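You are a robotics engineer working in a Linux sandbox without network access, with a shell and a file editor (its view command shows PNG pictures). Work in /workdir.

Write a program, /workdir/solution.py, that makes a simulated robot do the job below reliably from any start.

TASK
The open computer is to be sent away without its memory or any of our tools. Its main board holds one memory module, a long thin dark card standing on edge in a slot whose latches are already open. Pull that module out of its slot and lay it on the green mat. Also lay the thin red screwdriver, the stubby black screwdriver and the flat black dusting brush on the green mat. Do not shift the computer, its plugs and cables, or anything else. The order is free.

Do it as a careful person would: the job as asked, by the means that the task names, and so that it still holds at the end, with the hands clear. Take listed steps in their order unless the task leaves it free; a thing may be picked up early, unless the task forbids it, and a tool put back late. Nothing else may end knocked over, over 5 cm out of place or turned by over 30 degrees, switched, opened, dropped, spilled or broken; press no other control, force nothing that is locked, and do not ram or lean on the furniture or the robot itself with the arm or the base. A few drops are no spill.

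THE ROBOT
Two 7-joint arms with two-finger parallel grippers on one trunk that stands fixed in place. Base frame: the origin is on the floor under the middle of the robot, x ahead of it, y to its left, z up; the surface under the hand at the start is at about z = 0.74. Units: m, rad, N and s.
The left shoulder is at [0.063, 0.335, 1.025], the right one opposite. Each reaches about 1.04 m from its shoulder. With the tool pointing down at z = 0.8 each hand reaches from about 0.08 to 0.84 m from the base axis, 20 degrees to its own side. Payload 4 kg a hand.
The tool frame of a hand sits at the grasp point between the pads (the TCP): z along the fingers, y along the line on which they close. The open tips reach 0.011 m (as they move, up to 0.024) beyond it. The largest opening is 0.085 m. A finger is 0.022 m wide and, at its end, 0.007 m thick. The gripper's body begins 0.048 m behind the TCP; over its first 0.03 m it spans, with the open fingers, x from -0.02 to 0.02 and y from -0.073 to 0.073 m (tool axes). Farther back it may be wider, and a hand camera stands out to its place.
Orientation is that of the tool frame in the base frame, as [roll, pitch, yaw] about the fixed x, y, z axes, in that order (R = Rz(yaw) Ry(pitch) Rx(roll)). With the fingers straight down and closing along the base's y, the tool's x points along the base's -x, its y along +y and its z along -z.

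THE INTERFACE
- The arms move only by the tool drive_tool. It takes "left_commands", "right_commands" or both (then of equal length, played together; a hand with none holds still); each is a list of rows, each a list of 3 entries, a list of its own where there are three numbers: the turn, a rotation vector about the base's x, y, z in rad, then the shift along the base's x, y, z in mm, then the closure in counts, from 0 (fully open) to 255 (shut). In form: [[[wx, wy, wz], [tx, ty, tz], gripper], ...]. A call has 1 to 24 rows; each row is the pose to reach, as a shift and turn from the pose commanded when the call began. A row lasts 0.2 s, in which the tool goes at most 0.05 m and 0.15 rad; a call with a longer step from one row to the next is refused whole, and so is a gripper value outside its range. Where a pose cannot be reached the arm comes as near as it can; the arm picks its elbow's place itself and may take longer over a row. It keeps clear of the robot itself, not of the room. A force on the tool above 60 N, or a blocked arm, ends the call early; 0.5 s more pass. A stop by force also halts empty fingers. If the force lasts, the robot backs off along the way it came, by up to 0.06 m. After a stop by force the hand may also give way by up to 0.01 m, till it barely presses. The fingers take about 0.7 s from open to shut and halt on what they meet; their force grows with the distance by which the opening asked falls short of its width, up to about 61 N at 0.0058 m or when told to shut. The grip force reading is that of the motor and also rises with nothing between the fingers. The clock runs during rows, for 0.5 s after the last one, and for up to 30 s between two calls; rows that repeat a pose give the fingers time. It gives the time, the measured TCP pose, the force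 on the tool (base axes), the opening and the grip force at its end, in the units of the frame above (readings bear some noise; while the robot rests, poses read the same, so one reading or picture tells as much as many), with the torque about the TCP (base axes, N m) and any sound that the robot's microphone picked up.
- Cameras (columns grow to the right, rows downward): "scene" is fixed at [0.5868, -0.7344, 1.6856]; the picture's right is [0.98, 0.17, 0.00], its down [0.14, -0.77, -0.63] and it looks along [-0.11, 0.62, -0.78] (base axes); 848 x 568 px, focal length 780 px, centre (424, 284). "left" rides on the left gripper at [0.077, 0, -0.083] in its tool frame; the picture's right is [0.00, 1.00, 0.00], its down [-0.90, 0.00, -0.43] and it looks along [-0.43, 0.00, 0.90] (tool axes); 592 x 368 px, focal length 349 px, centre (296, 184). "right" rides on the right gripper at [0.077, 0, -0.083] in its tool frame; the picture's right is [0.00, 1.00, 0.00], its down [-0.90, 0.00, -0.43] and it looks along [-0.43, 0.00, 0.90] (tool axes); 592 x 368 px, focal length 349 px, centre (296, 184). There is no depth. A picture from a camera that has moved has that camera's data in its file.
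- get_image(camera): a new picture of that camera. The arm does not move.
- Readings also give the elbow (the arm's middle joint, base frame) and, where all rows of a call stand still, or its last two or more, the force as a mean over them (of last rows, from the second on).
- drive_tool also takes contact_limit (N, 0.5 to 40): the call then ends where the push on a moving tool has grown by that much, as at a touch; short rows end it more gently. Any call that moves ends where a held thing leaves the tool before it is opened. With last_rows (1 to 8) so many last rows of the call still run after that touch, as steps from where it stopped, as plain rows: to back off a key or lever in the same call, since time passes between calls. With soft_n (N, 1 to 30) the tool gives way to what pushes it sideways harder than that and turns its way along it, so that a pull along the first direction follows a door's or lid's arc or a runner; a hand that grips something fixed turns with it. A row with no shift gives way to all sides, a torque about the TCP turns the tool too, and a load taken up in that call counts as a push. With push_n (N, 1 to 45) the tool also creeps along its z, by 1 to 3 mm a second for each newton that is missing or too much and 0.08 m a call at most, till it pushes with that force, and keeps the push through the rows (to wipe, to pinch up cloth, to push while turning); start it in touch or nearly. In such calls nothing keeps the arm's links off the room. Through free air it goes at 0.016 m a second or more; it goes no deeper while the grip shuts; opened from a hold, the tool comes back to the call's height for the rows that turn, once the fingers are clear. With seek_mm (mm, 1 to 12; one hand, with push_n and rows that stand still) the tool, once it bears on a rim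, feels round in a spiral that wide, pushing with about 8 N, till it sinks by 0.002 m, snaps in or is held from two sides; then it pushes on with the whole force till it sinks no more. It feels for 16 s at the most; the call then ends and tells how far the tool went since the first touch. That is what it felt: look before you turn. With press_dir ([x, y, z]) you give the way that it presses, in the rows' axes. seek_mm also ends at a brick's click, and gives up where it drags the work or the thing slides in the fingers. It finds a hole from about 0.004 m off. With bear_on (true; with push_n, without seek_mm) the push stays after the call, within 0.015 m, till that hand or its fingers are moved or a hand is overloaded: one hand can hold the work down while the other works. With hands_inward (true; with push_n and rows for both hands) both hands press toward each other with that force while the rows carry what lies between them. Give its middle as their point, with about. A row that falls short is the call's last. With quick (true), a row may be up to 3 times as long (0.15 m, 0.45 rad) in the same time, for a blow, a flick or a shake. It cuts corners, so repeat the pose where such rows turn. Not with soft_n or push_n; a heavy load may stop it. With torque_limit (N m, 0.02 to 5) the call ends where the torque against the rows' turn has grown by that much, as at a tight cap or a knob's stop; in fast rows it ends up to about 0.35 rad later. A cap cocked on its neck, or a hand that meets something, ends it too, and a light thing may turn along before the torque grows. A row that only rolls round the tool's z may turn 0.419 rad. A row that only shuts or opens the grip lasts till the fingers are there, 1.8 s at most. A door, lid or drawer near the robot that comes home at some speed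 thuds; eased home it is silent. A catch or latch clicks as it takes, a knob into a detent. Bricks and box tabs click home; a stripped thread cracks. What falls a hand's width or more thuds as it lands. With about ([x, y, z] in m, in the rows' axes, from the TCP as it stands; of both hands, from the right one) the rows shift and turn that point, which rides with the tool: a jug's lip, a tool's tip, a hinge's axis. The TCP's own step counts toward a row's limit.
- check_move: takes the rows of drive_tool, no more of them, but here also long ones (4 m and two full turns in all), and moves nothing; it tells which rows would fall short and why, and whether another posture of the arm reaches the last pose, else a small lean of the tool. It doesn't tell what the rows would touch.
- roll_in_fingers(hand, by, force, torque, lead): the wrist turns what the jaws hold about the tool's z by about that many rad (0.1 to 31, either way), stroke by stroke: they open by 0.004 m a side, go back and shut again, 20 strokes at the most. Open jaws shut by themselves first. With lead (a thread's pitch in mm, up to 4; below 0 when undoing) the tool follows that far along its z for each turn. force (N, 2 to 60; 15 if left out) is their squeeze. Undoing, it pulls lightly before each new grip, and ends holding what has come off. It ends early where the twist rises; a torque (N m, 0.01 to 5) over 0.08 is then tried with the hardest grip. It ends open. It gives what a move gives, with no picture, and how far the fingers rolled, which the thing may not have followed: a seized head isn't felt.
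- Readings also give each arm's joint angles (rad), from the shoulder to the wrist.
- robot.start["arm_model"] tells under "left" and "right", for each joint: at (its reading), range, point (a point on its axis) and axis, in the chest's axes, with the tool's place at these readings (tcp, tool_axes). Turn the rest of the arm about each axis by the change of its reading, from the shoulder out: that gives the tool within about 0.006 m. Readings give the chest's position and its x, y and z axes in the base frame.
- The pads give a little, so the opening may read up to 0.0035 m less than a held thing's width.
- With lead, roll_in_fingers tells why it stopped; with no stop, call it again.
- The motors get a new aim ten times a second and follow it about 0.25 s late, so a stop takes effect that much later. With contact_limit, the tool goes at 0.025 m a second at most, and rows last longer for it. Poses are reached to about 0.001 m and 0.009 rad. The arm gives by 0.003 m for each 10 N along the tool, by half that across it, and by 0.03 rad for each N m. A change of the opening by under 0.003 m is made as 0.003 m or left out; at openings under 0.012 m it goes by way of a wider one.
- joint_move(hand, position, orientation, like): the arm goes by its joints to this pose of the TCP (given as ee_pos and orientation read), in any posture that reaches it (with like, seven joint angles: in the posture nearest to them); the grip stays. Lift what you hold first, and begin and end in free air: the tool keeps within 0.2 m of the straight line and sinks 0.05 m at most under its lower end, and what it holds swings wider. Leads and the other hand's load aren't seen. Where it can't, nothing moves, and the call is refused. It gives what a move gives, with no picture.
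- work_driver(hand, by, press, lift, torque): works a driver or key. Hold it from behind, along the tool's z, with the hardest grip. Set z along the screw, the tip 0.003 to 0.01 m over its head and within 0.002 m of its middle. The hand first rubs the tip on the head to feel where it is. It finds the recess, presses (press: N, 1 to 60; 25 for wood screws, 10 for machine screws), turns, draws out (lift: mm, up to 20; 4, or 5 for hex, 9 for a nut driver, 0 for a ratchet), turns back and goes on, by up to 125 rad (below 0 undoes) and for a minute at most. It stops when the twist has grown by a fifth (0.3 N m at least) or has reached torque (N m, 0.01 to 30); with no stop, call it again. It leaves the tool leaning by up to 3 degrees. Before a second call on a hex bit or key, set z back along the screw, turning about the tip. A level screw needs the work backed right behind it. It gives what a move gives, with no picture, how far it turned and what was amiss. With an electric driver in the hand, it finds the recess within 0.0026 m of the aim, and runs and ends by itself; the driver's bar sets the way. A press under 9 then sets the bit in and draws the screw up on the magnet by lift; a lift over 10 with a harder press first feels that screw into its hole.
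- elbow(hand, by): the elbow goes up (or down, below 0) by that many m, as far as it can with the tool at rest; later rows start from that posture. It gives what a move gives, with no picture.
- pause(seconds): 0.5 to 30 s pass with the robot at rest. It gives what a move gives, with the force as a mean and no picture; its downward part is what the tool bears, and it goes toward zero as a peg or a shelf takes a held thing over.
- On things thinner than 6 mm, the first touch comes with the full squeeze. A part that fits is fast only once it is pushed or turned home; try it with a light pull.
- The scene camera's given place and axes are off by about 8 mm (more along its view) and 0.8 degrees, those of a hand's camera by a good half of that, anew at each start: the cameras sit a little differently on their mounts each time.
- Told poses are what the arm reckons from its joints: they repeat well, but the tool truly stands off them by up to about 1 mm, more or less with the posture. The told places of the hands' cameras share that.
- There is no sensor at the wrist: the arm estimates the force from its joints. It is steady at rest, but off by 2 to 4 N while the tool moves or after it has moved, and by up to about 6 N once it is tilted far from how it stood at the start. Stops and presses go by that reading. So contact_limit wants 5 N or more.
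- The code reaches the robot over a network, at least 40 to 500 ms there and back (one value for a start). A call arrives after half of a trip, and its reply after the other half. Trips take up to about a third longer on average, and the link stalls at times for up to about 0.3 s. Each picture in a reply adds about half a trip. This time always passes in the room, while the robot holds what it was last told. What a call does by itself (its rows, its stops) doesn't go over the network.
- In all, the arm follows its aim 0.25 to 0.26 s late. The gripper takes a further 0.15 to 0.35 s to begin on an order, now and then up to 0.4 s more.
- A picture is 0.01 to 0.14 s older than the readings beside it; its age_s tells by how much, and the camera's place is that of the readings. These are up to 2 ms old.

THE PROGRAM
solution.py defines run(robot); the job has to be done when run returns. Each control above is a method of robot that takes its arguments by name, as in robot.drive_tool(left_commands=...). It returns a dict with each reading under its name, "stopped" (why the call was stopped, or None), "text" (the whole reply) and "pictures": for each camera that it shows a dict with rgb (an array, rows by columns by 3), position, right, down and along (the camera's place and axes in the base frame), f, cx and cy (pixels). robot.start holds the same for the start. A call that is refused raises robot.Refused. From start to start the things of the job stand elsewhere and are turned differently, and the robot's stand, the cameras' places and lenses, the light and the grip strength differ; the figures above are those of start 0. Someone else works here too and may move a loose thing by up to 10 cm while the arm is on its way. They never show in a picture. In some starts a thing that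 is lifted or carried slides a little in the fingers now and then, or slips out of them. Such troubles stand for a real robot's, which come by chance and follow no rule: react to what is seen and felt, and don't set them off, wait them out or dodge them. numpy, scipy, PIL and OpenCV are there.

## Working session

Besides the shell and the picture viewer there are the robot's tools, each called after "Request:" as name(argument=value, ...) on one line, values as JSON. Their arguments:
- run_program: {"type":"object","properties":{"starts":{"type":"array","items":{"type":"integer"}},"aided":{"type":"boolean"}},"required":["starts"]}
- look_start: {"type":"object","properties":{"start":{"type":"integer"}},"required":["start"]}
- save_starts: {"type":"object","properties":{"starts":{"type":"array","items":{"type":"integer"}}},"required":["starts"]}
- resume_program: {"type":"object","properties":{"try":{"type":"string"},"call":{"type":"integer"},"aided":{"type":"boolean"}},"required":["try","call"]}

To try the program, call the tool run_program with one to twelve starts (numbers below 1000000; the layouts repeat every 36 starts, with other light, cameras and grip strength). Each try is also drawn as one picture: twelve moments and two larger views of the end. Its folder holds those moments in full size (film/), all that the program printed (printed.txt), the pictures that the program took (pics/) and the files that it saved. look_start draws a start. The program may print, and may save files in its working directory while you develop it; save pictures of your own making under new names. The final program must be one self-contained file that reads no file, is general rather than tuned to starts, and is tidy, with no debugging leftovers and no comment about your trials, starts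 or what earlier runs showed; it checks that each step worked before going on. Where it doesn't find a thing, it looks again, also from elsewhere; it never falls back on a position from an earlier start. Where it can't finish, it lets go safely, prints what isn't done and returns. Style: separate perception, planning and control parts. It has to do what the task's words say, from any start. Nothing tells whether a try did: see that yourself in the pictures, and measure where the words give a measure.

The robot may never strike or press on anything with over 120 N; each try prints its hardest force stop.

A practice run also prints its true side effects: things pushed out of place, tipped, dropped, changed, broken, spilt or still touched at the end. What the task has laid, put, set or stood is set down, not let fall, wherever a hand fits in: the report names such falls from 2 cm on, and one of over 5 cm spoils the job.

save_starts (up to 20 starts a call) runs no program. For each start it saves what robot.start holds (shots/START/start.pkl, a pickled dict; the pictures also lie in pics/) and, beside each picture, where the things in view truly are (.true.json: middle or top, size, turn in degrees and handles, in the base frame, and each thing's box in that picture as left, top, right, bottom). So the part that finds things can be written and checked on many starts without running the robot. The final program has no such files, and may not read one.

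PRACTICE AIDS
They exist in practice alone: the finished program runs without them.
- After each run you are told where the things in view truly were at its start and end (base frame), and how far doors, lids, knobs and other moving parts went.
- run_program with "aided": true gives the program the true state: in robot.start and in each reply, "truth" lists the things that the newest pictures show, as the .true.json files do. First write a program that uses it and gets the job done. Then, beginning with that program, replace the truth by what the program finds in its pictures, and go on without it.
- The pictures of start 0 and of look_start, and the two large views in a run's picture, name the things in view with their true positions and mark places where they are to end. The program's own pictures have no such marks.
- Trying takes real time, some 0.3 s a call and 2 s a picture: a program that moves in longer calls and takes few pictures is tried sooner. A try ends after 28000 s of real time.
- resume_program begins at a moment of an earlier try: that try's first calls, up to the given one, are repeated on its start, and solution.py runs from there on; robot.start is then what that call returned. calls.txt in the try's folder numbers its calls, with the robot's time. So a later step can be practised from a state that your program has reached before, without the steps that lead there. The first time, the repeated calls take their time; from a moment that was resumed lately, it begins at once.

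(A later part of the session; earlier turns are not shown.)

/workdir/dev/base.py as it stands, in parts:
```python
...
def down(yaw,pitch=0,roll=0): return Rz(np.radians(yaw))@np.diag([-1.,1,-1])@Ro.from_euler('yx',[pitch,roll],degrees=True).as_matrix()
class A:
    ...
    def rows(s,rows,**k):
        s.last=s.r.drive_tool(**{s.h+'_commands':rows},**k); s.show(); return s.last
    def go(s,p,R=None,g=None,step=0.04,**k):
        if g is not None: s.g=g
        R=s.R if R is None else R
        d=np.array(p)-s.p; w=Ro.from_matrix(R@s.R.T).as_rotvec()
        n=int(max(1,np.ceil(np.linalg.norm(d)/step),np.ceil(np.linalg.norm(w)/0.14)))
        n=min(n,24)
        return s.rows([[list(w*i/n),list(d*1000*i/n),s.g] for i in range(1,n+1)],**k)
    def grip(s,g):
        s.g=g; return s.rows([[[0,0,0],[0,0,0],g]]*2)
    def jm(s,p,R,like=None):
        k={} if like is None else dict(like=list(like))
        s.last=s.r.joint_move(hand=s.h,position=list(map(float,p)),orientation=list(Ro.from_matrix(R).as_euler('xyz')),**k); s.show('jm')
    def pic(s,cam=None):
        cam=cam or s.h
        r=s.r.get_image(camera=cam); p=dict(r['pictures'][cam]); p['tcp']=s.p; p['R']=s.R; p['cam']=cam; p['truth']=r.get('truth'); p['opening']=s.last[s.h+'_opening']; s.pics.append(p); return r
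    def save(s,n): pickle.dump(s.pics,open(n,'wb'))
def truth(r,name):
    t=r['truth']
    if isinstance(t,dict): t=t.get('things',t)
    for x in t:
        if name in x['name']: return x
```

```bash
cd /workdir; cat > dev/kin.py <<'E'
import pickle,numpy as np
from scipy.spatial.transform import Rotation as Ro
from scipy.optimize import least_squares
def fk(m,q):
    R=np.eye(3);t=np.zeros(3);pts=[]
    for a,p,d in zip(m['axis'],m['point'],np.array(q)-m['at']):
        p=np.array(p); pts.append(R@p+t)
        r=Ro.from_rotvec(np.array(a)*d).as_matrix(); t=t+R@(p-r@p); R=R@r
    return R@np.array(m['tcp'])+t+[0,0,1.0248],R@np.array(m['tool_axes']).T,np.array(pts)+[0,0,1.0248]
def ik(m,p,R,q0):
    def f(q):
        a,b,_=fk(m,q); return np.r_[a-p,0.3*Ro.from_matrix(b@R.T).as_rotvec(),0.01*q[2]]
    r=least_squares(f,q0); return r.x,np.abs(r.fun).max()
if __name__=='__main__':
    import sys; sys.path.insert(0,'dev'); from base import down
    for s in range(20):
        d=pickle.load(open(f'shots/{s}/start.pkl','rb')); print(s,d['left_joint angles'],d['right_joint angles'],d['left_orientation'],d['right_orientation'])
    for h,sg in(('right',-1),('left',1)):
        m=d['arm_model'][h]
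        for p,y in [([0.5,sg*0.33,1.1],180),([0.5,sg*0.1,1.1],180),([0.5,sg*0.33,1.1],90),([0.5,sg*0.33,1.1],270),([0.4,sg*0.33,1.15],180)]:
            q,e=ik(m,np.array(p),down(y),[0,0.3,0,1.4,0,1.4,0]); print(h,p,y,q.round(2),round(e,4),fk(m,q)[2][[1,3,5]].round(3).tolist())
E
python3 dev/kin.py
```

```text
0 [0.497, 0.681, -0.185, 0.768, 0.117, 1.698, 2.515] [1.822, -0.199, 1.379, 1.391, 0.199, 1.785, 2.737] [-3.14, 0.002, -3.141] [-3.141, 0.0, -3.142]
1 [0.675, 0.185, 0.005, 1.36, -0.002, 1.597, 2.471] [0.457, -0.023, -0.026, 1.435, 0.0, 1.731, 2.658] [-3.142, 0.0, -3.141] [-3.141, -0.001, 3.141]
2 [0.539, 0.248, -0.234, 1.143, 0.058, 1.758, 2.389] [-0.712, 0.323, -1.363, 1.489, 0.314, 1.583, 2.506] [3.141, 0.002, 3.138] [3.14, 0.0, -3.141]
3 [0.71, 0.236, -0.002, 1.316, 0.0, 1.59, 2.429] [2.108, -0.6, 1.401, 1.531, 0.597, 1.696, 2.485] [-3.141, 0.0, 3.142] [3.14, 0.002, 3.14]
4 [0.501, 0.157, -0.171, 1.368, 0.026, 1.62, 2.475] [1.962, -0.389, 1.23, 1.414, 0.379, 1.843, 2.492] [3.141, -0.001, 3.14] [-3.141, 0.0, 3.141]
5 [0.614, 0.185, -0.065, 1.278, 0.012, 1.681, 2.466] [2.231, -0.309, 1.555, 1.342, 0.318, 1.794, 2.536] [-3.142, 0.0, -3.141] [-3.141, 0.0, 3.14]
6 [0.41, 0.393, -0.265, 1.168, 0.099, 1.593, 2.487] [-0.897, 0.548, -1.567, 1.443, 0.552, 1.677, 2.536] [-3.142, 0.0, 3.142] [3.141, 0.0, -3.141]
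7 [0.623, 0.168, -0.037, 1.353, 0.007, 1.621, 2.482] [-0.581, 0.271, -1.189, 1.395, 0.251, 1.644, 2.566] [3.141, 0.0, -3.141] [-3.14, -0.002, -3.141]
8 [0.581, 0.438, -0.035, 0.862, 0.016, 1.843, 2.534] [2.056, -0.461, 1.239, 1.504, 0.442, 1.773, 2.382] [3.141, 0.0, -3.141] [3.14, 0.0, 3.14]
9 [0.41, 0.634, -0.264, 0.717, 0.159, 1.805, 2.553] [2.164, -0.281, 1.552, 1.398, 0.286, 1.74, 2.576] [-3.141, -0.002, 3.142] [3.142, 0.0, -3.141]
10 [0.358, 0.637, -0.377, 0.878, 0.222, 1.658, 2.498] [-0.84, 0.407, -1.566, 1.571, 0.407, 1.569, 2.416] [3.141, 0.0, 3.138] [3.142, 0.0, 3.142]
11 [0.435, 0.38, -0.211, 1.145, 0.079, 1.623, 2.513] [-0.916, 0.525, -1.545, 1.459, 0.529, 1.653, 2.566] [3.141, 0.0, -3.14] [-3.141, 0.002, 3.141]
12 [0.436, 0.162, -0.248, 1.234, 0.04, 1.749, 2.468] [-0.644, 0.253, -1.225, 1.368, 0.239, 1.682, 2.599] [-3.14, 0.0, 3.142] [-3.141, 0.0, 3.142]
13 [0.52, 0.216, -0.216, 1.218, 0.047, 1.712, 2.416] [-0.876, 0.546, -1.574, 1.405, 0.557, 1.714, 2.525] [3.141, 0.0, -3.142] [-3.138, 0.003, 3.138]
14 [0.574, 0.185, -0.115, 1.278, 0.021, 1.681, 2.457] [0.337, 0.028, -0.197, 1.431, 0.005, 1.686, 2.609] [3.141, 0.0, -3.142] [-3.14, -0.002, -3.142]
15 [0.358, 0.621, -0.346, 0.899, 0.199, 1.648, 2.512] [1.972, -0.606, 1.279, 1.529, 0.592, 1.768, 2.524] [-3.141, 0.0, -3.14] [-3.14, 0.002, 3.141]
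16 [0.714, 0.188, 0.061, 1.241, -0.012, 1.712, 2.485] [-0.904, 0.531, -1.541, 1.457, 0.532, 1.653, 2.559] [-3.142, 0.0, -3.141] [-3.141, 0.002, 3.141]
17 [0.723, 0.241, 0.009, 1.286, -0.002, 1.614, 2.428] [2.042, -0.532, 1.166, 1.59, 0.494, 1.756, 2.307] [3.141, 0.0, -3.141] [-3.141, 0.0, 3.142]
18 [0.141, 0.305, -0.473, 1.328, 0.138, 1.539, 2.539] [-0.784, 0.188, -1.225, 1.522, 0.176, 1.555, 2.704] [3.141, 0.0, -3.138] [3.141, 0.0, 3.141]
19 [0.267, 0.347, -0.384, 1.255, 0.127, 1.562, 2.51] [1.625, -0.12, 1.009, 1.384, 0.105, 1.822, 2.55] [-3.142, 0.0, -3.14] [-3.141, -0.001, -3.14]
right [0.5, -0.33, 1.1] 180 [-0.    0.3   0.    1.32  0.    1.52  0.  ] 0.0 [[0.06, -0.335, 1.025], [0.186, -0.336, 1.426], [0.5, -0.33, 1.41]]
right [0.5, -0.1, 1.1] 180 [ 0.48  0.45  0.    1.11  0.    1.59 -0.48] 0.0 [[0.062, -0.335, 1.025], [0.224, -0.251, 1.404], [0.5, -0.1, 1.41]]
right [0.5, -0.33, 1.1] 90 [-0.    0.3  -0.    1.32  0.    1.52 -1.57] 0.0 [[0.06, -0.335, 1.025], [0.186, -0.336, 1.426], [0.5, -0.33, 1.41]]
right [0.5, -0.33, 1.1] 270 [-0.    0.3   0.    1.32  0.    1.52  1.57] 0.0 [[0.06, -0.335, 1.025], [0.186, -0.336, 1.426], [0.5, -0.33, 1.41]]
right [0.4, -0.33, 1.15] 180 [-0.    0.06  0.    1.46  0.    1.62  0.  ] 0.0 [[0.06, -0.335, 1.025], [0.086, -0.335, 1.445], [0.4, -0.33, 1.46]]
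left [0.5, 0.33, 1.1] 180 [-0.    0.3   0.    1.32  0.    1.52  0.  ] 0.0 [[0.06, 0.335, 1.025], [0.186, 0.336, 1.426], [0.5, 0.33, 1.41]]
left [0.5, 0.1, 1.1] 180 [ 0.48  0.45  0.    1.11  0.    1.59 -0.48] 0.0 [[0.062, 0.335, 1.025], [0.224, 0.251, 1.404], [0.5, 0.1, 1.41]]
left [0.5, 0.33, 1.1] 90 [-0.    0.3   0.    1.32  0.    1.52  1.57] 0.0 [[0.06, 0.335, 1.025], [0.186, 0.336, 1.426], [0.5, 0.33, 1.41]]
left [0.5, 0.33, 1.1] 270 [-0.    0.3   0.    1.32  0.    1.52 -1.57] 0.0 [[0.06, 0.335, 1.025], [0.186, 0.336, 1.426], [0.5, 0.33, 1.41]]
left [0.4, 0.33, 1.15] 180 [-0.    0.06 -0.    1.46  0.    1.62  0.  ] 0.0 [[0.06, 0.335, 1.025], [0.086, 0.335, 1.445], [0.4, 0.33, 1.46]]
```

```bash
cd /workdir; cat dev/base.py > solution.py; cat >> solution.py <<'E'
def cnt(o): return int(round(255*(1-o/0.085)))
def tip(o): return np.sqrt(0.0572**2-(o/2-0.0055)**2)-0.0328
def T(a,name,cam='right'):
    r=a.pic(cam); t=truth(r,name)
    if t is None:
        t=truth(a.pic('scene'),name)
    print('   TRUTH',name,t and {k:t[k] for k in ('centre','yaw','tilt','foot_top_z')}); return t
def extra(l):
    for k,v in l.items():
        if not k.startswith(('left_','right_','chest')) and k not in('text','time','truth','pictures','stopped'): print('   EXTRA',k,v)
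def gp(t,name):
    c=np.array(t['centre']); y=t['yaw']+(90 if 'red' in name else 0); u=np.array([np.cos(np.radians(y)),np.sin(np.radians(y)),0])
    c=c+u*{'stubby':-0.026,'red screw':-0.018,'brush':-0.012}[name]
    return c,y
def run(robot):
    mat=np.array(truth(robot.start,'green anti')['top'])
    a=A(robot,'right'); l=A(robot,'left')
    osh=a.show
    a.show=lambda tag='':(osh(tag),extra(a.last))
    l.go([0.35,0.5,1.15],down(30))
    a.last=l.last
    a.jm([0.45,-0.3,1.15],down(200),[0,0.2,0,1.4,0,1.55,0.3])
    spots={'stubby':(-0.12,0.03),'red screw':(-0.07,-0.12),'brush':(-0.02,-0.06)}
    for name,w,op in [('stubby',0.034,0.06),('red screw',0.011,0.035),('brush',0.013,0.04)]:
      for attempt in range(3):
        print('=====',name)
        t=T(a,name); 
        if t is None: break
        for k in range(3):
            c,y=gp(t,name); yaw=(y-180-20+90)%180-90+200
            R=down(yaw,25); 
            a.go([c[0],c[1],1.02],R,cnt(op))
            t2=T(a,name)
            if np.linalg.norm(np.array(t2['centre'])-t['centre'])<0.002: break
            t=t2
        low=t['foot_top_z'][0]+(0.008 if name=='stubby' else 0.002)
        z=low+tip(w)*np.cos(np.radians(25))+0.011*np.sin(np.radians(25))
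        p=c-R[:,2]*(0.014 if name=='stubby' else 0.02)+R[:,0]*(0.0 if name=='stubby' else 0.005); p[2]=z
        a.go(p+[0,0,0.04],R); T(a,name)
        a.go(p,R,contact_limit=6,step=0.005); T(a,name)
        a.grip(255); T(a,name)
        a.go([p[0],p[1],1.02],R,step=0.02); T(a,name)
        if a.last['right_opening']<0.003: a.go([p[0],p[1],1.02],R); continue
        s=mat+[*spots[name],0]; R2=down(220,25)
        a.go([s[0],s[1],1.02],R2,step=0.03); T(a,name)
        if a.last['right_opening']<0.003: continue
        zz=z-t['foot_top_z'][0]+0.742
        a.go([s[0],s[1],zz+0.02],R2,step=0.03); T(a,name)
        if a.last['right_opening']<0.003: a.go([s[0],s[1],1.02],R2); continue
        a.go([s[0],s[1],zz-0.004],R2,contact_limit=5,step=0.003); T(a,name)
        a.grip(cnt(w+0.015)); a.go([s[0],s[1],1.02],R2); T(a,name)
        break
    name='four giga'; print('=====',name)
    a.go([0.45,-0.25,1.05],down(90),cnt(0.016))
    t=T(a,name); c=np.array(t['centre']); R=down(90)
    a.go([c[0],c[1],0.98],R); a.go([c[0],c[1],0.83],R); T(a,name)
    a.go([c[0],c[1],0.775+0.024],R,contact_limit=6,step=0.005); T(a,name)
    a.grip(255); T(a,name)
    for i in range(6): a.rows([[[0,0,0],[0,0,2],255],[[0,0,0],[0,0,4],255]])
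    T(a,name)
    a.go([c[0],c[1],1.04],R,step=0.02); T(a,name)
    s=mat+[0.03,0.06,0]; R2=down(130,0,45); print(R2)
    if R2[0,2]<0: R2=down(130,0,-45)
    p=s-R2[:,2]*0.041
    a.go([p[0],p[1],1.04],R2,step=0.03); T(a,name)
    a.go(p+[0,0,0.02],R2,step=0.03); T(a,name); a.pic('scene')
    a.go(p+[0,0,-0.003],R2,contact_limit=5,step=0.003); T(a,name)
    a.grip(cnt(0.012)); T(a,name)
    d=R2[:,2]*[1,1,0]; d/=np.linalg.norm(d)
    a.go(a.p-d*0.025,R2,step=0.003); T(a,name)
    a.go(a.p+[0,0,0.2],R2); T(a,name)
    a.save('right.pkl')
E
```

```text
(no output)
```

Request:
run_program(starts=[0,1], aided=true)

```text
start 0: the program ran to its end; ended at 146 s after 93 calls; force stops 0; side effects: none; picture: runs/003_start0/film.png
truly, at the start (base frame, m): four gigabyte memory module middle [0.511, -0.264, 0.773], turned 0.0 degrees; green antistatic mat top [0.71, 0.17, 0.742], turned 0.0 degrees; small red screwdriver middle [0.445, -0.258, 0.807], turned 0.0 degrees; dusting brush middle [0.686, -0.318, 0.909], turned 68.0 degrees; stubby screwdriver middle [0.385, -0.129, 0.911], turned -105.0 degrees; power supply fan middle [0.425, -0.152, 0.822], turned to -0.0 degrees (shut 0.0, open 360.0); eight gigabyte memory module middle [0.6, 0.05, 0.744], turned 2.0 degrees; wrist strap clip middle [0.332, -0.385, 0.86], turned -180.0 degrees; new coin cell middle [0.65, -0.015, 0.744], turned 0.0 degrees; power supply rocker switch middle [0.347, -0.124, 0.806], turned to -11.0 degrees (shut -11.0, open 11.0); thumbscrew middle [0.695, -0.015, 0.751], turned 0.0 degrees; processor power lead middle [0.456, -0.187, 0.784]; yellow and orange power wires middle [0.545, -0.242, 0.81]; upper latch of the outer memory slot middle [0.511,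 -0.186, 0.768], turned to 28.0 degrees (shut 0.0, open 28.0); upper latch of the inner memory slot middle [0.501, -0.186, 0.768], turned to 28.0 degrees (shut 0.0, open 28.0); yellow and black power wires middle [0.545, -0.245, 0.808]
truly, at the end (base frame, m): four gigabyte memory module middle [0.511, -0.264, 0.773], turned 0.0 degrees; green antistatic mat top [0.71, 0.17, 0.742], turned 0.0 degrees; small red screwdriver middle [0.655, 0.065, 0.747], turned -50.0 degrees; dusting brush middle [0.701, 0.121, 0.746], turned 40.0 degrees; stubby screwdriver middle [0.574, 0.188, 0.758], turned -140.0 degrees; paste spreader middle [0.731, 0.045, 0.744], turned 10.0 degrees; eight gigabyte memory module middle [0.6, 0.05, 0.744], turned 1.0 degrees; lid of the paste pot middle [0.795, 0.042, 0.745], turned 0.0 degrees; thumbscrew middle [0.695, -0.015, 0.751], turned 0.0 degrees; thumbscrew middle [0.725, -0.015, 0.751], turned 0.0 degrees; new coin cell middle [0.65, -0.015, 0.744], turned 0.0 degrees; pot of thermal paste middle [0.795, -0.01, 0.751], turned -90.0 degrees; monitor power button middle [0.972, 0.32, 0.854], slid to -0.0 (shut 0.0, open 0.002); blue video plug middle [0.935, 0.21, 0.749], turned 88.0 degrees; video lead middle [0.948, 0.231, 0.752]; mains lead connector middle [0.935, 0.028, 0.75], turned 107.0 degrees
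truly, parts that move: power supply fan turns from 0 (shut) to 360 (open) degrees: -0 at the start, -0 to -0 on the way, 0 at the end; power supply rocker switch turns from -11 (shut) to 11 (open) degrees: -11 at the start, -11 to -11 on the way, -11 at the end; upper latch of the outer memory slot turns from 0 (shut) to 28 (open) degrees: 28 at the start, 28 to 28 on the way, 28 at the end; upper latch of the inner memory slot turns from 0 (shut) to 28 (open) degrees: 28 at the start, 28 to 28 on the way, 28 at the end; cooler fan turns from 0 (shut) to 360 (open) degrees: -0 at the start, -0 to 0.3 on the way, 0.3 at the end; upper rear twist pin of the cooler turns from 0 (shut) to 90 (open) degrees: 0 at the start, 0 to 0 on the way, 0 at the end; lower rear twist pin of the cooler turns from 0 (shut) to 90 (open) degrees: 0 at the start, 0 to 0 on the way, 0 at the end; upper front twist pin of the cooler turns from 0 (shut) to 90 (open) degrees: -0 at the start, -0 to -0 on the way, -0 at the end
TH four giga {'centre': [0.511, -0.264, 0.773], 'yaw': 0.0, 'tilt': 0, 'foot_top_z': [0.758, 0.788]}
[[ 0.64278761 -0.54167522  0.54167522]
 [-0.76604444 -0.45451948  0.45451948]
 [ 0.         -0.70710678 -0.70710678]]
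 t 129.1 [0.7181, 0.2111, 1.0387] [-2.36, -0.005, -0.868] F [0.3, -2.0, -2.0] T [0.39, -0.13, -0.04] op 0.0 49.1 q [0.805, 0.876, 0.335, 0.829, -0.41, 0.696, -1.346] el [0.289, -0.1, 1.2919] None []
   EXTRA right joints allow a turn about the tool's z of [1.92, -5.061]
   TRUTH four giga {'centre': [0.511, -0.264, 0.773], 'yaw': 0.0, 'tilt': 0, 'foot_top_z': [0.758, 0.788]}
 t 132.4 [0.7174, 0.2113, 0.792] [-2.356, 0.0, -0.874] F [0.6, -0.5, -1.6] T [0.37, 0.01, -0.07] op 0.0 48.4 q [0.728, 1.138, 0.099, 1.084, -0.489, 0.15, -1.143] el [0.3491, -0.0801, 1.2009] None []
   EXTRA right joints allow a turn about the tool's z of [2.443, -5.585]
   TRUTH four giga {'centre': [0.511, -0.264, 0.773], 'yaw': 0.0, 'tilt': 0, 'foot_top_z': [0.758, 0.788]}
 t 136.1 [0.7178, 0.2116, 0.7679] [-2.356, 0.0, -0.874] F [0.0, -0.5, 0.5] T [0.11, 0.19, -0.05] op 0.0 49.1 q [0.716, 1.18, 0.073, 1.073, -0.489, 0.115, -1.127] el [0.3569, -0.0791, 1.185] None []
   EXTRA right joints allow a turn about the tool's z of [2.443, -5.585]
   TRUTH four giga {'centre': [0.511, -0.264, 0.773], 'yaw': 0.0, 'tilt': 0, 'foot_top_z': [0.758, 0.788]}
 t 138.4 [0.7178, 0.2117, 0.7682] [-2.356, 0.0, -0.874] F [-0.1, -0.5, 0.4] T [0.11, 0.18, -0.07] op 0.0122 0.2 q [0.716, 1.18, 0.073, 1.073, -0.489, 0.115, -1.127] el [0.3569, -0.0791, 1.185] None []
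   EXTRA right joints allow a turn about the tool's z of [2.443, -5.585]
   TRUTH four giga {'centre': [0.511, -0.264, 0.773], 'yaw': 0.0, 'tilt': 0, 'foot_top_z': [0.758, 0.788]}
 t 141.5 [0.6994, 0.1953, 0.7678] [-2.354, 0.0, -0.876] F [0.0, -1.0, -1.1] T [0.41, 0.13, -0.13] op 0.0122 0.0 q [0.684, 1.133, 0.003, 1.201, -0.473, 0.024, -1.093] el [0.3578, -0.0929, 1.2029] None []
   EXTRA right joints allow a turn about the tool's z of [2.793, -5.934]
   TRUTH four giga {'centre': [0.511, -0.264, 0.773], 'yaw': 0.0, 'tilt': 0, 'foot_top_z': [0.758, 0.788]}
 t 144.8 [0.6985, 0.1957, 0.9671] [-2.358, 0.002, -0.866] F [-0.2, -2.3, 0.2] T [0.35, 0.11, 0.2] op 0.0122 0.1 q [0.801, 0.855, 0.264, 1.107, -0.473, 0.442, -1.225] el [0.2861, -0.105, 1.3001] None []
   EXTRA right joints allow a turn about the tool's z of [2.094, -5.236]
   TRUTH four giga {'centre': [0.511, -0.264, 0.773], 'yaw': 0.0, 'tilt': 0, 'foot_top_z': [0.758, 0.788]}

start 1: the program ran to its end; ended at 134 s after 110 calls; force stops 0; side effects: dust brush was dropped, not set down; dusting brush was let fall 21 cm into its place; picture: runs/003_start1/film.png
truly, at the start (base frame, m): four gigabyte memory module middle [0.461, -0.214, 0.773], turned 0.0 degrees; green antistatic mat top [0.66, 0.22, 0.742], turned 0.0 degrees; small red screwdriver middle [0.395, -0.208, 0.807], turned 0.0 degrees; dusting brush middle [0.617, -0.149, 0.907], turned 95.0 degrees; stubby screwdriver middle [0.37, -0.057, 0.911], turned 21.0 degrees; wrist strap clip middle [0.282, -0.335, 0.86], turned -180.0 degrees; power supply fan middle [0.375, -0.102, 0.822], turned to 0.0 degrees (shut 0.0, open 360.0); power supply rocker switch middle [0.297, -0.074, 0.806], turned to -11.0 degrees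 (shut -11.0, open 11.0); cooler fan middle [0.395, -0.225, 0.794], turned to -0.0 degrees (shut 0.0, open 360.0); upper rear twist pin of the cooler middle [0.358, -0.188, 0.785], turned to 0.0 degrees (shut 0.0, open 90.0); lower rear twist pin of the cooler middle [0.358, -0.262, 0.785], turned to 0.0 degrees (shut 0.0, open 90.0); fan lead middle [0.436, -0.208, 0.793]; yellow and orange power wires middle [0.495, -0.192, 0.81]; yellow and red power wires middle [0.494, -0.199, 0.808]; processor power lead middle [0.406, -0.137, 0.784]; yellow and black power wires middle [0.495, -0.195, 0.808]
truly, at the end (base frame, m): four gigabyte memory module middle [0.467, -0.213, 0.771], turned 0.0 degrees; green antistatic mat top [0.66, 0.22, 0.742], turned 0.0 degrees; small red screwdriver middle [0.605, 0.116, 0.747], turned -49.0 degrees; dusting brush middle [0.712, 0.058, 0.747], turned -98.0 degrees; stubby screwdriver middle [0.564, 0.272, 0.758], turned 40.0 degrees; paste spreader middle [0.681, 0.095, 0.744], turned 10.0 degrees; eight gigabyte memory module middle [0.55, 0.1, 0.744], turned 1.0 degrees; lid of the paste pot middle [0.757, 0.092, 0.745], turned -11.0 degrees; thumbscrew middle [0.645, 0.035, 0.751], turned 0.0 degrees; thumbscrew middle [0.675, 0.035, 0.751], turned 0.0 degrees; new coin cell middle [0.6, 0.035, 0.744], turned 0.0 degrees; pot of thermal paste middle [0.745, 0.04, 0.751], turned -90.0 degrees; monitor power button middle [0.922, 0.37, 0.854], slid to -0.0 (shut 0.0, open 0.002); blue video plug middle [0.885, 0.26, 0.749], turned 166.0 degrees; video lead middle [0.898, 0.281, 0.752]; mains lead connector middle [0.885, 0.078, 0.75], turned 108.0 degrees
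truly, parts that move: power supply fan turns from 0 (shut) to 360 (open) degrees: 0 at the start, 0 to 0 on the way, 0 at the end; power supply rocker switch turns from -11 (shut) to 11 (open) degrees: -11 at the start, -11 to -11 on the way, -11 at the end; cooler fan turns from 0 (shut) to 360 (open) degrees: -0 at the start, -3.8 to -0 on the way, -3.2 at the end; upper rear twist pin of the cooler turns from 0 (shut) to 90 (open) degrees: 0 at the start, 0 to 0 on the way, 0 at the end; lower rear twist pin of the cooler turns from 0 (shut) to 90 (open) degrees: 0 at the start, 0 to 0 on the way, 0 at the end; upper front twist pin of the cooler turns from 0 (shut) to 90 (open) degrees: -0 at the start, -0 to -0 on the way, 0 at the end; upper latch of the inner memory slot turns from 0 (shut) to 28 (open) degrees: 28 at the start, 28 to 28 on the way, 28 at the end; upper latch of the outer memory slot turns from 0 (shut) to 28 (open) degrees: 28 at the start, 28 to 28 on the way, 28 at the end
4]
   TRUTH four giga {'centre': [0.467, -0.213, 0.771], 'yaw': 0.0, 'tilt': 1, 'foot_top_z': [0.756, 0.786]}
[[ 0.64278761 -0.54167522  0.54167522]
 [-0.76604444 -0.45451948  0.45451948]
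 [ 0.         -0.70710678 -0.70710678]]
 t 121.8 [0.668, 0.2609, 1.0384] [-2.36, 0.001, -0.878] F [0.2, -0.1, -2.6] T [0.13, -0.19, -0.06] op 0.0 42.6 q [0.726, 0.871, -0.19, 0.834, 0.34, 0.682, -1.847] el [0.3039, -0.121, 1.297] None []
   EXTRA right joints allow a turn about the tool's z of [1.745, -5.236]
   TRUTH four giga {'centre': [0.467, -0.213, 0.771], 'yaw': 0.0, 'tilt': 1, 'foot_top_z': [0.756, 0.786]}
 t 124.5 [0.6677, 0.2615, 0.793] [-2.358, 0.004, -0.867] F [0.1, -1.3, -1.5] T [0.26, -0.02, 0.04] op 0.0 42.0 q [0.803, 1.131, 0.023, 1.094, 0.33, 0.143, -1.977] el [0.329, -0.0601, 1.2041] None []
   EXTRA right joints allow a turn about the tool's z of [2.269, -5.76]
   TRUTH four giga {'centre': [0.467, -0.213, 0.771], 'yaw': 0.0, 'tilt': 1, 'foot_top_z': [0.756, 0.786]}
 t 127.3 [0.6678, 0.2615, 0.7668] [-2.356, -0.004, -0.876] F [0.4, -0.8, -0.9] T [0.16, 0.14, -0.08] op 0.0 42.6 q [0.827, 1.175, 0.07, 1.089, 0.311, 0.103, -1.997] el [0.327, -0.0481, 1.1861] None []
   EXTRA right joints allow a turn about the tool's z of [2.269, -5.76]
   TRUTH four giga {'centre': [0.467, -0.213, 0.771], 'yaw': 0.0, 'tilt': 1, 'foot_top_z': [0.756, 0.786]}
 t 129.0 [0.6678, 0.2615, 0.767] [-2.356, -0.004, -0.876] F [0.3, -0.7, -0.8] T [0.15, 0.13, -0.09] op 0.012 0.1 q [0.827, 1.175, 0.07, 1.089, 0.311, 0.103, -1.997] el [0.327, -0.048, 1.1873] None []
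   EXTRA right joints allow a turn about the tool's z of [2.269, -5.76]
   TRUTH four giga {'centre': [0.467, -0.213, 0.771], 'yaw': 0.0, 'tilt': 1, 'foot_top_z': [0.756, 0.786]}
 t 131.6 [0.6482, 0.2452, 0.7671] [-2.356, -0.004, -0.876] F [1.1, 1.5, -1.3] T [0.03, 0.23, -0.16] op 0.012 0.0 q [0.86, 1.126, 0.12, 1.222, 0.29, 0.019, -2.014] el [0.3121, -0.045, 1.2052] None []
   EXTRA right joints allow a turn about the tool's z of [2.618, -6.109]
   TRUTH four giga {'centre': [0.467, -0.213, 0.771], 'yaw': 0.0, 'tilt': 1, 'foot_top_z': [0.756, 0.786]}
 t 133.6 [0.6478, 0.2446, 0.9666] [-2.36, 0.0, -0.866] F [0.5, -1.3, -2.3] T [0.28, -0.03, 0.08] op 0.012 0.0 q [0.731, 0.848, -0.14, 1.114, 0.394, 0.426, -1.944] el [0.298, -0.1228, 1.304] None []
   EXTRA right joints allow a turn about the tool's z of [2.094, -5.411]
   TRUTH four giga {'centre': [0.467, -0.213, 0.771], 'yaw': 0.0, 'tilt': 1, 'foot_top_z': [0.756, 0.786]}
```

```bash
cd /workdir; f(){ grep -v 'joints allow' $1 | sed -e 's/ q \[.*el \[[^]]*\]//' -e "s/'//g" -e 's/\] \[[^]]*\] F/] F/' | awk '/TRUTH/{if($0==p)next;p=$0}1'; }; f runs/003_start0/printed.txt | sed -n '/===== four/,$p' | head -18; echo; f runs/003_start1/printed.txt | head -90
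```

```text
===== four giga
 t 104.3 [0.4499, -0.2492, 1.0497] F [0.1, 0.5, 1.4] T [0.04, 0.01, 0.05] op 0.016 0.1 None []
   TRUTH four giga {centre: [0.511, -0.263, 0.773], yaw: 0.0, tilt: 0, foot_top_z: [0.758, 0.788]}
 t 106.2 [0.5118, -0.2632, 0.9805] F [-1.6, -0.2, 1.4] T [0.03, -0.17, 0.02] op 0.016 0.1 None []
 t 107.9 [0.5109, -0.2626, 0.8293] F [-0.5, 0.7, 0.4] T [-0.01, -0.11, 0.12] op 0.016 0.0 None []
 t 110.3 [0.512, -0.2624, 0.8156] F [1.0, 0.0, 0.4] T [0.29, -0.21, -0.03] op 0.0157 0.1 stopped in row 5 (right hand): the force on the tool changed by as much as was asked; the commanded pose now lies on the rows line, as far along as the tool got []
   EXTRA stopped in row 5 (right hand) the force on the tool changed by as much as was asked; the commanded pose now lies on the rows line, as far along as the tool got
   TRUTH four giga {centre: [0.511, -0.264, 0.773], yaw: 0.0, tilt: 0, foot_top_z: [0.758, 0.788]}
 t 112.5 [0.5108, -0.2625, 0.8157] F [-0.2, -0.3, 0.0] T [0.24, -0.08, -0.04] op 0.0 48.0 None []
 t 114.2 [0.5107, -0.2633, 0.8192] F [0.1, 0.1, -0.6] T [0.08, -0.01, -0.13] op 0.0 48.8 None []
 t 115.5 [0.5106, -0.2632, 0.8233] F [1.9, -0.6, -0.9] T [0.21, 0.22, -0.18] op 0.0 49.3 None []
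 t 116.7 [0.5108, -0.2634, 0.828] F [-0.3, -0.5, -1.2] T [0.1, -0.1, -0.16] op 0.0 48.6 None []
 t 118.0 [0.5113, -0.2632, 0.831] F [0.1, -0.5, -0.8] T [0.15, -0.02, -0.19] op 0.0 48.6 None []
 t 119.2 [0.5109, -0.2625, 0.8358] F [-0.2, -0.9, -0.9] T [0.19, -0.11, -0.11] op 0.0 48.6 None []
 t 120.4 [0.5106, -0.2628, 0.8394] F [0.2, -0.1, -1.4] T [0.12, -0.02, -0.08] op 0.0 49.2 None []
 t 124.2 [0.5112, -0.263, 1.0406] F [-0.1, 0.7, -1.0] T [-0.07, -0.14, -0.09] op 0.0 49.0 None []
[[ 0.64278761 -0.54167522  0.54167522]
 [-0.76604444 -0.45451948  0.45451948]

 t 4.7 [0.3502, 0.4994, 1.1505] F [1.6, -0.2, -0.6] T [0.05, 0.22, -0.03] op 0.0851 0.1 None []
jm t 12.4 [0.4501, -0.3001, 1.1499] F [1.5, 2.8, -1.5] T [-0.49, 0.2, -0.13] op 0.0851 0.0 None []
===== stubby
   TRUTH stubby {centre: [0.37, -0.057, 0.911], yaw: 21.0, tilt: 0, foot_top_z: [0.895, 0.928]}
 t 15.1 [0.346, -0.0658, 1.0201] F [-0.1, -1.2, -0.6] T [0.16, -0.15, 0.0] op 0.0605 0.1 None []
 t 16.3 [0.3396, -0.0685, 0.9684] F [0.2, 0.3, -0.7] T [0.1, -0.02, -0.09] op 0.0605 0.1 None []
 t 18.8 [0.34, -0.0688, 0.9285] F [0.7, -0.1, -0.3] T [-0.05, 0.14, -0.04] op 0.0605 0.0 None []
 t 21.2 [0.34, -0.0687, 0.9289] F [1.0, -0.7, 0.0] T [-0.03, 0.18, -0.02] op 0.0356 52.5 None []
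 t 23.1 [0.3408, -0.0688, 1.0207] F [0.6, -0.3, -2.8] T [0.07, 0.09, -0.13] op 0.0356 52.9 None []
   TRUTH stubby {centre: [0.371, -0.057, 1.003], yaw: 21.0, tilt: 0, foot_top_z: [0.986, 1.02]}
 t 26.6 [0.5389, 0.2503, 1.0192] F [-0.2, 0.5, -4.1] T [0.06, -0.21, -0.04] op 0.0353 53.1 None []
   TRUTH stubby {centre: [0.566, 0.271, 1.001], yaw: 39.0, tilt: 5, foot_top_z: [0.983, 1.02]}
 t 29.1 [0.5408, 0.2501, 0.7963] F [0.1, -0.7, -1.0] T [-0.02, 0.07, -0.09] op 0.0353 52.7 None []
   TRUTH stubby {centre: [0.566, 0.271, 0.777], yaw: 40.0, tilt: 5, foot_top_z: [0.759, 0.795]}
 t 31.8 [0.54, 0.25, 0.7776] F [0.7, -0.9, -0.2] T [0.0, 0.16, 0.09] op 0.0353 52.7 stopped in row 9 (right hand): the force on the tool changed by as much as was asked; the commanded pose now lies on the rows line, as far along as the tool got []
   EXTRA stopped in row 9 (right hand) the force on the tool changed by as much as was asked; the commanded pose now lies on the rows line, as far along as the tool got
   TRUTH stubby {centre: [0.565, 0.271, 0.759], yaw: 40.0, tilt: 5, foot_top_z: [0.741, 0.777]}
 t 33.2 [0.54, 0.25, 0.7776] F [1.0, -0.6, -0.7] T [0.04, 0.12, 0.09] op 0.0487 0.1 None []
 t 35.4 [0.5394, 0.2505, 1.0193] F [-0.8, 0.3, 0.6] T [-0.04, -0.09, -0.09] op 0.0487 0.0 None []
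   TRUTH stubby {centre: [0.564, 0.272, 0.758], yaw: 40.0, tilt: 0, foot_top_z: [0.742, 0.775]}
===== red screw
   TRUTH red screw {centre: [0.395, -0.207, 0.807], yaw: 0.0, tilt: 0, foot_top_z: [0.802, 0.813]}
 t 39.7 [0.3963, -0.2253, 1.0209] F [0.0, 1.4, -2.3] T [-0.15, -0.05, -0.02] op 0.0347 0.0 None []
 t 41.4 [0.3947, -0.2286, 0.8706] F [1.2, 1.1, -1.2] T [-0.13, 0.09, 0.1] op 0.0347 0.2 None []
 t 43.9 [0.3957, -0.229, 0.8307] F [1.2, 1.4, -0.8] T [-0.18, 0.01, 0.1] op 0.0347 0.1 None []
 t 46.5 [0.3949, -0.2295, 0.8309] F [1.3, -0.2, -1.2] T [0.07, 0.03, 0.08] op 0.0123 52.7 None []
   TRUTH red screw {centre: [0.396, -0.208, 0.807], yaw: 0.0, tilt: 0, foot_top_z: [0.802, 0.813]}
 t 49.3 [0.3946, -0.2291, 1.0198] F [1.6, 0.2, -2.9] T [0.12, 0.21, 0.13] op 0.0123 52.6 None []
   TRUTH red screw {centre: [0.395, -0.207, 0.996], yaw: 0.0, tilt: 0, foot_top_z: [0.991, 1.002]}
 t 52.8 [0.5907, 0.1003, 1.0195] F [0.6, -1.8, -0.4] T [0.26, 0.08, 0.1] op 0.0123 53.0 None []
   TRUTH red screw {centre: [0.608, 0.115, 0.997], yaw: -50.0, tilt: 1, foot_top_z: [0.991, 1.003]}
 t 55.2 [0.59, 0.1004, 0.7915] F [0.8, 0.9, -2.1] T [-0.06, -0.03, -0.02] op 0.0109 53.4 None []
   TRUTH red screw {centre: [0.607, 0.115, 0.767], yaw: -49.0, tilt: 32, foot_top_z: [0.758, 0.775]}
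 t 57.9 [0.5895, 0.0994, 0.7727] F [0.7, -0.5, -0.8] T [0.05, 0.13, 0.03] op 0.0109 52.3 stopped in row 9 (right hand): the force on the tool changed by as much as was asked; the commanded pose now lies on the rows line, as far along as the tool got []
   EXTRA stopped in row 9 (right hand) the force on the tool changed by as much as was asked; the commanded pose now lies on the rows line, as far along as the tool got
   TRUTH red screw {centre: [0.606, 0.114, 0.748], yaw: -49.0, tilt: 32, foot_top_z: [0.74, 0.756]}
 t 59.5 [0.5895, 0.0994, 0.7727] F [0.8, -0.4, -1.2] T [0.07, 0.11, 0.04] op 0.0263 0.0 None []
 t 61.7 [0.5901, 0.1002, 1.0198] F [-1.0, -0.8, -1.4] T [0.07, -0.16, 0.04] op 0.0263 0.1 None []
   TRUTH red screw {centre: [0.605, 0.116, 0.747], yaw: -49.0, tilt: 60, foot_top_z: [0.739, 0.755]}
===== brush
   TRUTH brush {centre: [0.617, -0.149, 0.907], yaw: 95.0, tilt: 0, foot_top_z: [0.903, 0.911]}
 t 64.4 [0.6179, -0.1616, 1.0203] F [0.8, 0.1, -1.3] T [-0.03, 0.04, -0.02] op 0.0403 0.1 None []
 t 65.6 [0.6183, -0.1648, 0.9714] F [0.5, 1.0, -1.7] T [-0.07, -0.06, 0.12] op 0.0403 0.1 None []
 t 68.0 [0.6186, -0.1642, 0.9319] F [0.8, 1.1, -0.9] T [-0.18, 0.0, 0.15] op 0.0403 0.1 None []
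 t 69.8 [0.6185, -0.1641, 0.9323] F [0.7, 1.3, -0.5] T [-0.19, -0.02, 0.16] op 0.0224 52.9 None []
   TRUTH brush {centre: [0.618, -0.149, 0.908], yaw: 96.0, tilt: 0, foot_top_z: [0.903, 0.912]}
 t 71.5 [0.618, -0.1646, 1.0121] F [-0.2, 0.6, -1.6] T [0.05, -0.1, -0.09] op 0.0 37.5 stopped in row 5 (right hand): the held thing left the tool; the commanded pose is now the measured one []
   EXTRA stopped in row 5 (right hand) the held thing left the tool; the commanded pose is now the measured one
   TRUTH brush {centre: [0.618, -0.162, 0.907], yaw: 94.0, tilt: 0, foot_top_z: [0.903, 0.911]}
 t 72.5 [0.6179, -0.1646, 1.02] F [0.0, 1.2, -2.9] T [0.0, -0.1, -0.18] op 0.0 37.0 None []
===== brush
 t 74.0 [0.6194, -0.174, 1.0201] F [1.0, 1.6, -1.2] T [-0.21, 0.14, 0.0] op 0.04 0.0 None []
 t 75.2 [0.6191, -0.1791, 0.9718] F [1.1, 1.3, -1.1] T [-0.25, 0.01, 0.21] op 0.04 0.1 None []
 t 77.9 [0.619, -0.1766, 0.9315] F [1.3, 0.7, -2.5] T [-0.01, 0.03, 0.12] op 0.04 0.1 None []
 t 79.7 [0.619, -0.1767, 0.932] F [1.2, 0.7, -2.4] T [0.02, 0.01, 0.11] op 0.0224 52.8 None []
   TRUTH brush {centre: [0.618, -0.161, 0.908], yaw: 95.0, tilt: 0, foot_top_z: [0.903, 0.912]}
 t 81.6 [0.6191, -0.1785, 1.0199] F [1.4, 0.7, -1.6] T [-0.12, 0.12, -0.04] op 0.0221 52.9 None []
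   TRUTH brush {centre: [0.619, -0.163, 0.995], yaw: 93.0, tilt: 4, foot_top_z: [0.989, 1.001]}
 t 83.7 [0.6305, -0.0097, 1.0202] F [0.3, 0.3, -2.8] T [0.04, -0.09, -0.05] op 0.0 42.8 stopped in row 7 (right hand): the held thing left the tool; the commanded pose is now the measured one []
   EXTRA heard thud
   EXTRA stopped in row 7 (right hand) the held thing left the tool; the commanded pose is now the measured one
   TRUTH brush {centre: [0.704, 0.058, 0.757], yaw: -96.0, tilt: 141, foot_top_z: [0.741, 0.772]}
===== brush
   TRUTH brush {centre: [0.712, 0.058, 0.747], yaw: -98.0, tilt: 179, foot_top_z: [0.741, 0.752]}
 t 86.0 [0.7079, 0.0649, 1.0192] F [0.0, 0.8, -2.0] T [-0.14, -0.03, 0.07] op 0.04 0.1 None []
   EXTRA right hand out of reach, approached as far as the arm can row 3 (row 3: joint 4 at its end (1 is at the shoulder); short by 0.007 m and 0.017 rad)
 t 88.4 [0.7121, 0.0714, 0.8185] F [1.8, 7.7, 8.3] T [-1.61, 0.34, 0.03] op 0.04 0.1 None []
 t 89.8 [0.7117, 0.0713, 0.8167] F [0.7, 1.2, -1.6] T [-0.16, 0.05, 0.08] op 0.04 0.1 stopped in row 3 (right hand): the force on the tool changed by as much as was asked; the commanded pose now lies on the rows line, as far along as the tool got []
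   EXTRA stopped in row 3 (right hand) the force on the tool changed by as much as was asked; the commanded pose now lies on the rows line, as far along as the tool got
 t 91.5 [0.7124, 0.0707, 0.8175] F [-0.6, 1.0, -2.3] T [-0.18, -0.14, 0.0] op 0.0 42.7 None []
 t 94.8 [0.7121, 0.066, 1.0099] F [0.6, 2.2, -0.9] T [-0.32, 0.09, 0.11] op 0.0 43.0 None []
   EXTRA right hand out of reach, approached as far as the arm can row 11 (row 11: joint 4 at its end (1 is at the shoulder); short by 0.01 m and 0.0 rad)
 t 95.8 [0.7109, 0.0655, 1.0133] F [0.1, 0.5, -1.6] T [-0.03, 0.0, 0.01] op 0.0 42.7 None []
   EXTRA right hand out of reach, approached as far as the arm can row 1 (row 1: joint 4 at its end (1 is at the shoulder); short by 0.007 m and 0.0 rad)
===== four giga
 t 101.1 [0.4504, -0.2502, 1.0502] F [1.8, 1.8, -1.4] T [-0.4, 0.31, 0.13] op 0.016 0.0 None []
   TRUTH four giga {centre: [0.461, -0.214, 0.773], yaw: 0.0, tilt: 0, foot_top_z: [0.758, 0.788]}
 t 102.3 [0.4605, -0.2135, 0.9793] F [0.9, 0.8, -1.8] T [-0.14, -0.03, 0.02] op 0.016 0.1 None []
 t 103.7 [0.4615, -0.2144, 0.8305] F [0.5, 1.9, -1.7] T [-0.29, 0.0, 0.07] op 0.016 0.1 None []
 t 106.0 [0.4628, -0.2137, 0.8076] F [3.8, 1.3, -3.0] T [-0.14, 0.13, 0.2] op 0.0157 0.0 stopped in row 7 (right hand): the force on the tool changed by as much as was asked; the commanded pose now lies on the rows line, as far along as the tool got []
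   EXTRA stopped in row 7 (right hand) the force on the tool changed by as much as was asked; the commanded pose now lies on the rows line, as far along as the tool got
 t 107.8 [0.4606, -0.2141, 0.808] F [-1.0, 2.0, -2.1] T [-0.27, 0.2, 0.1] op 0.0031 47.8 None []
 t 109.1 [0.4605, -0.2141, 0.808] F [0.5, 1.8, -11.7] T [-0.26, 0.21, 0.1] op 0.0031 48.5 None []
 t 110.5 [0.4614, -0.2137, 0.816] F [1.1, 1.4, -1.2] T [-0.17, 0.16, 0.05] op 0.0 42.5 stopped in row 2 (right hand): the held thing left the tool; the commanded pose is now the measured one []
   EXTRA heard pop
   EXTRA stopped in row 2 (right hand) the held thing left the tool; the commanded pose is now the measured one
 t 111.2 [0.4611, -0.2139, 0.818] F [1.2, 0.6, -0.9] T [-0.08, 0.17, -0.06] op 0.0 42.4 stopped in row 1 (right hand): the held thing left the tool; the commanded pose is now the measured one []
   EXTRA stopped in row 1 (right hand) the held thing left the tool; the commanded pose is now the measured one
 t 112.2 [0.4613, -0.2138, 0.8215] F [1.6, 0.9, -1.9] T [-0.11, 0.19, -0.12] op 0.0 42.5 None []
 t 113.3 [0.4611, -0.2137, 0.8256] F [1.0, 1.4, -2.5] T [-0.2, 0.05, -0.11] op 0.0 42.8 None []
```

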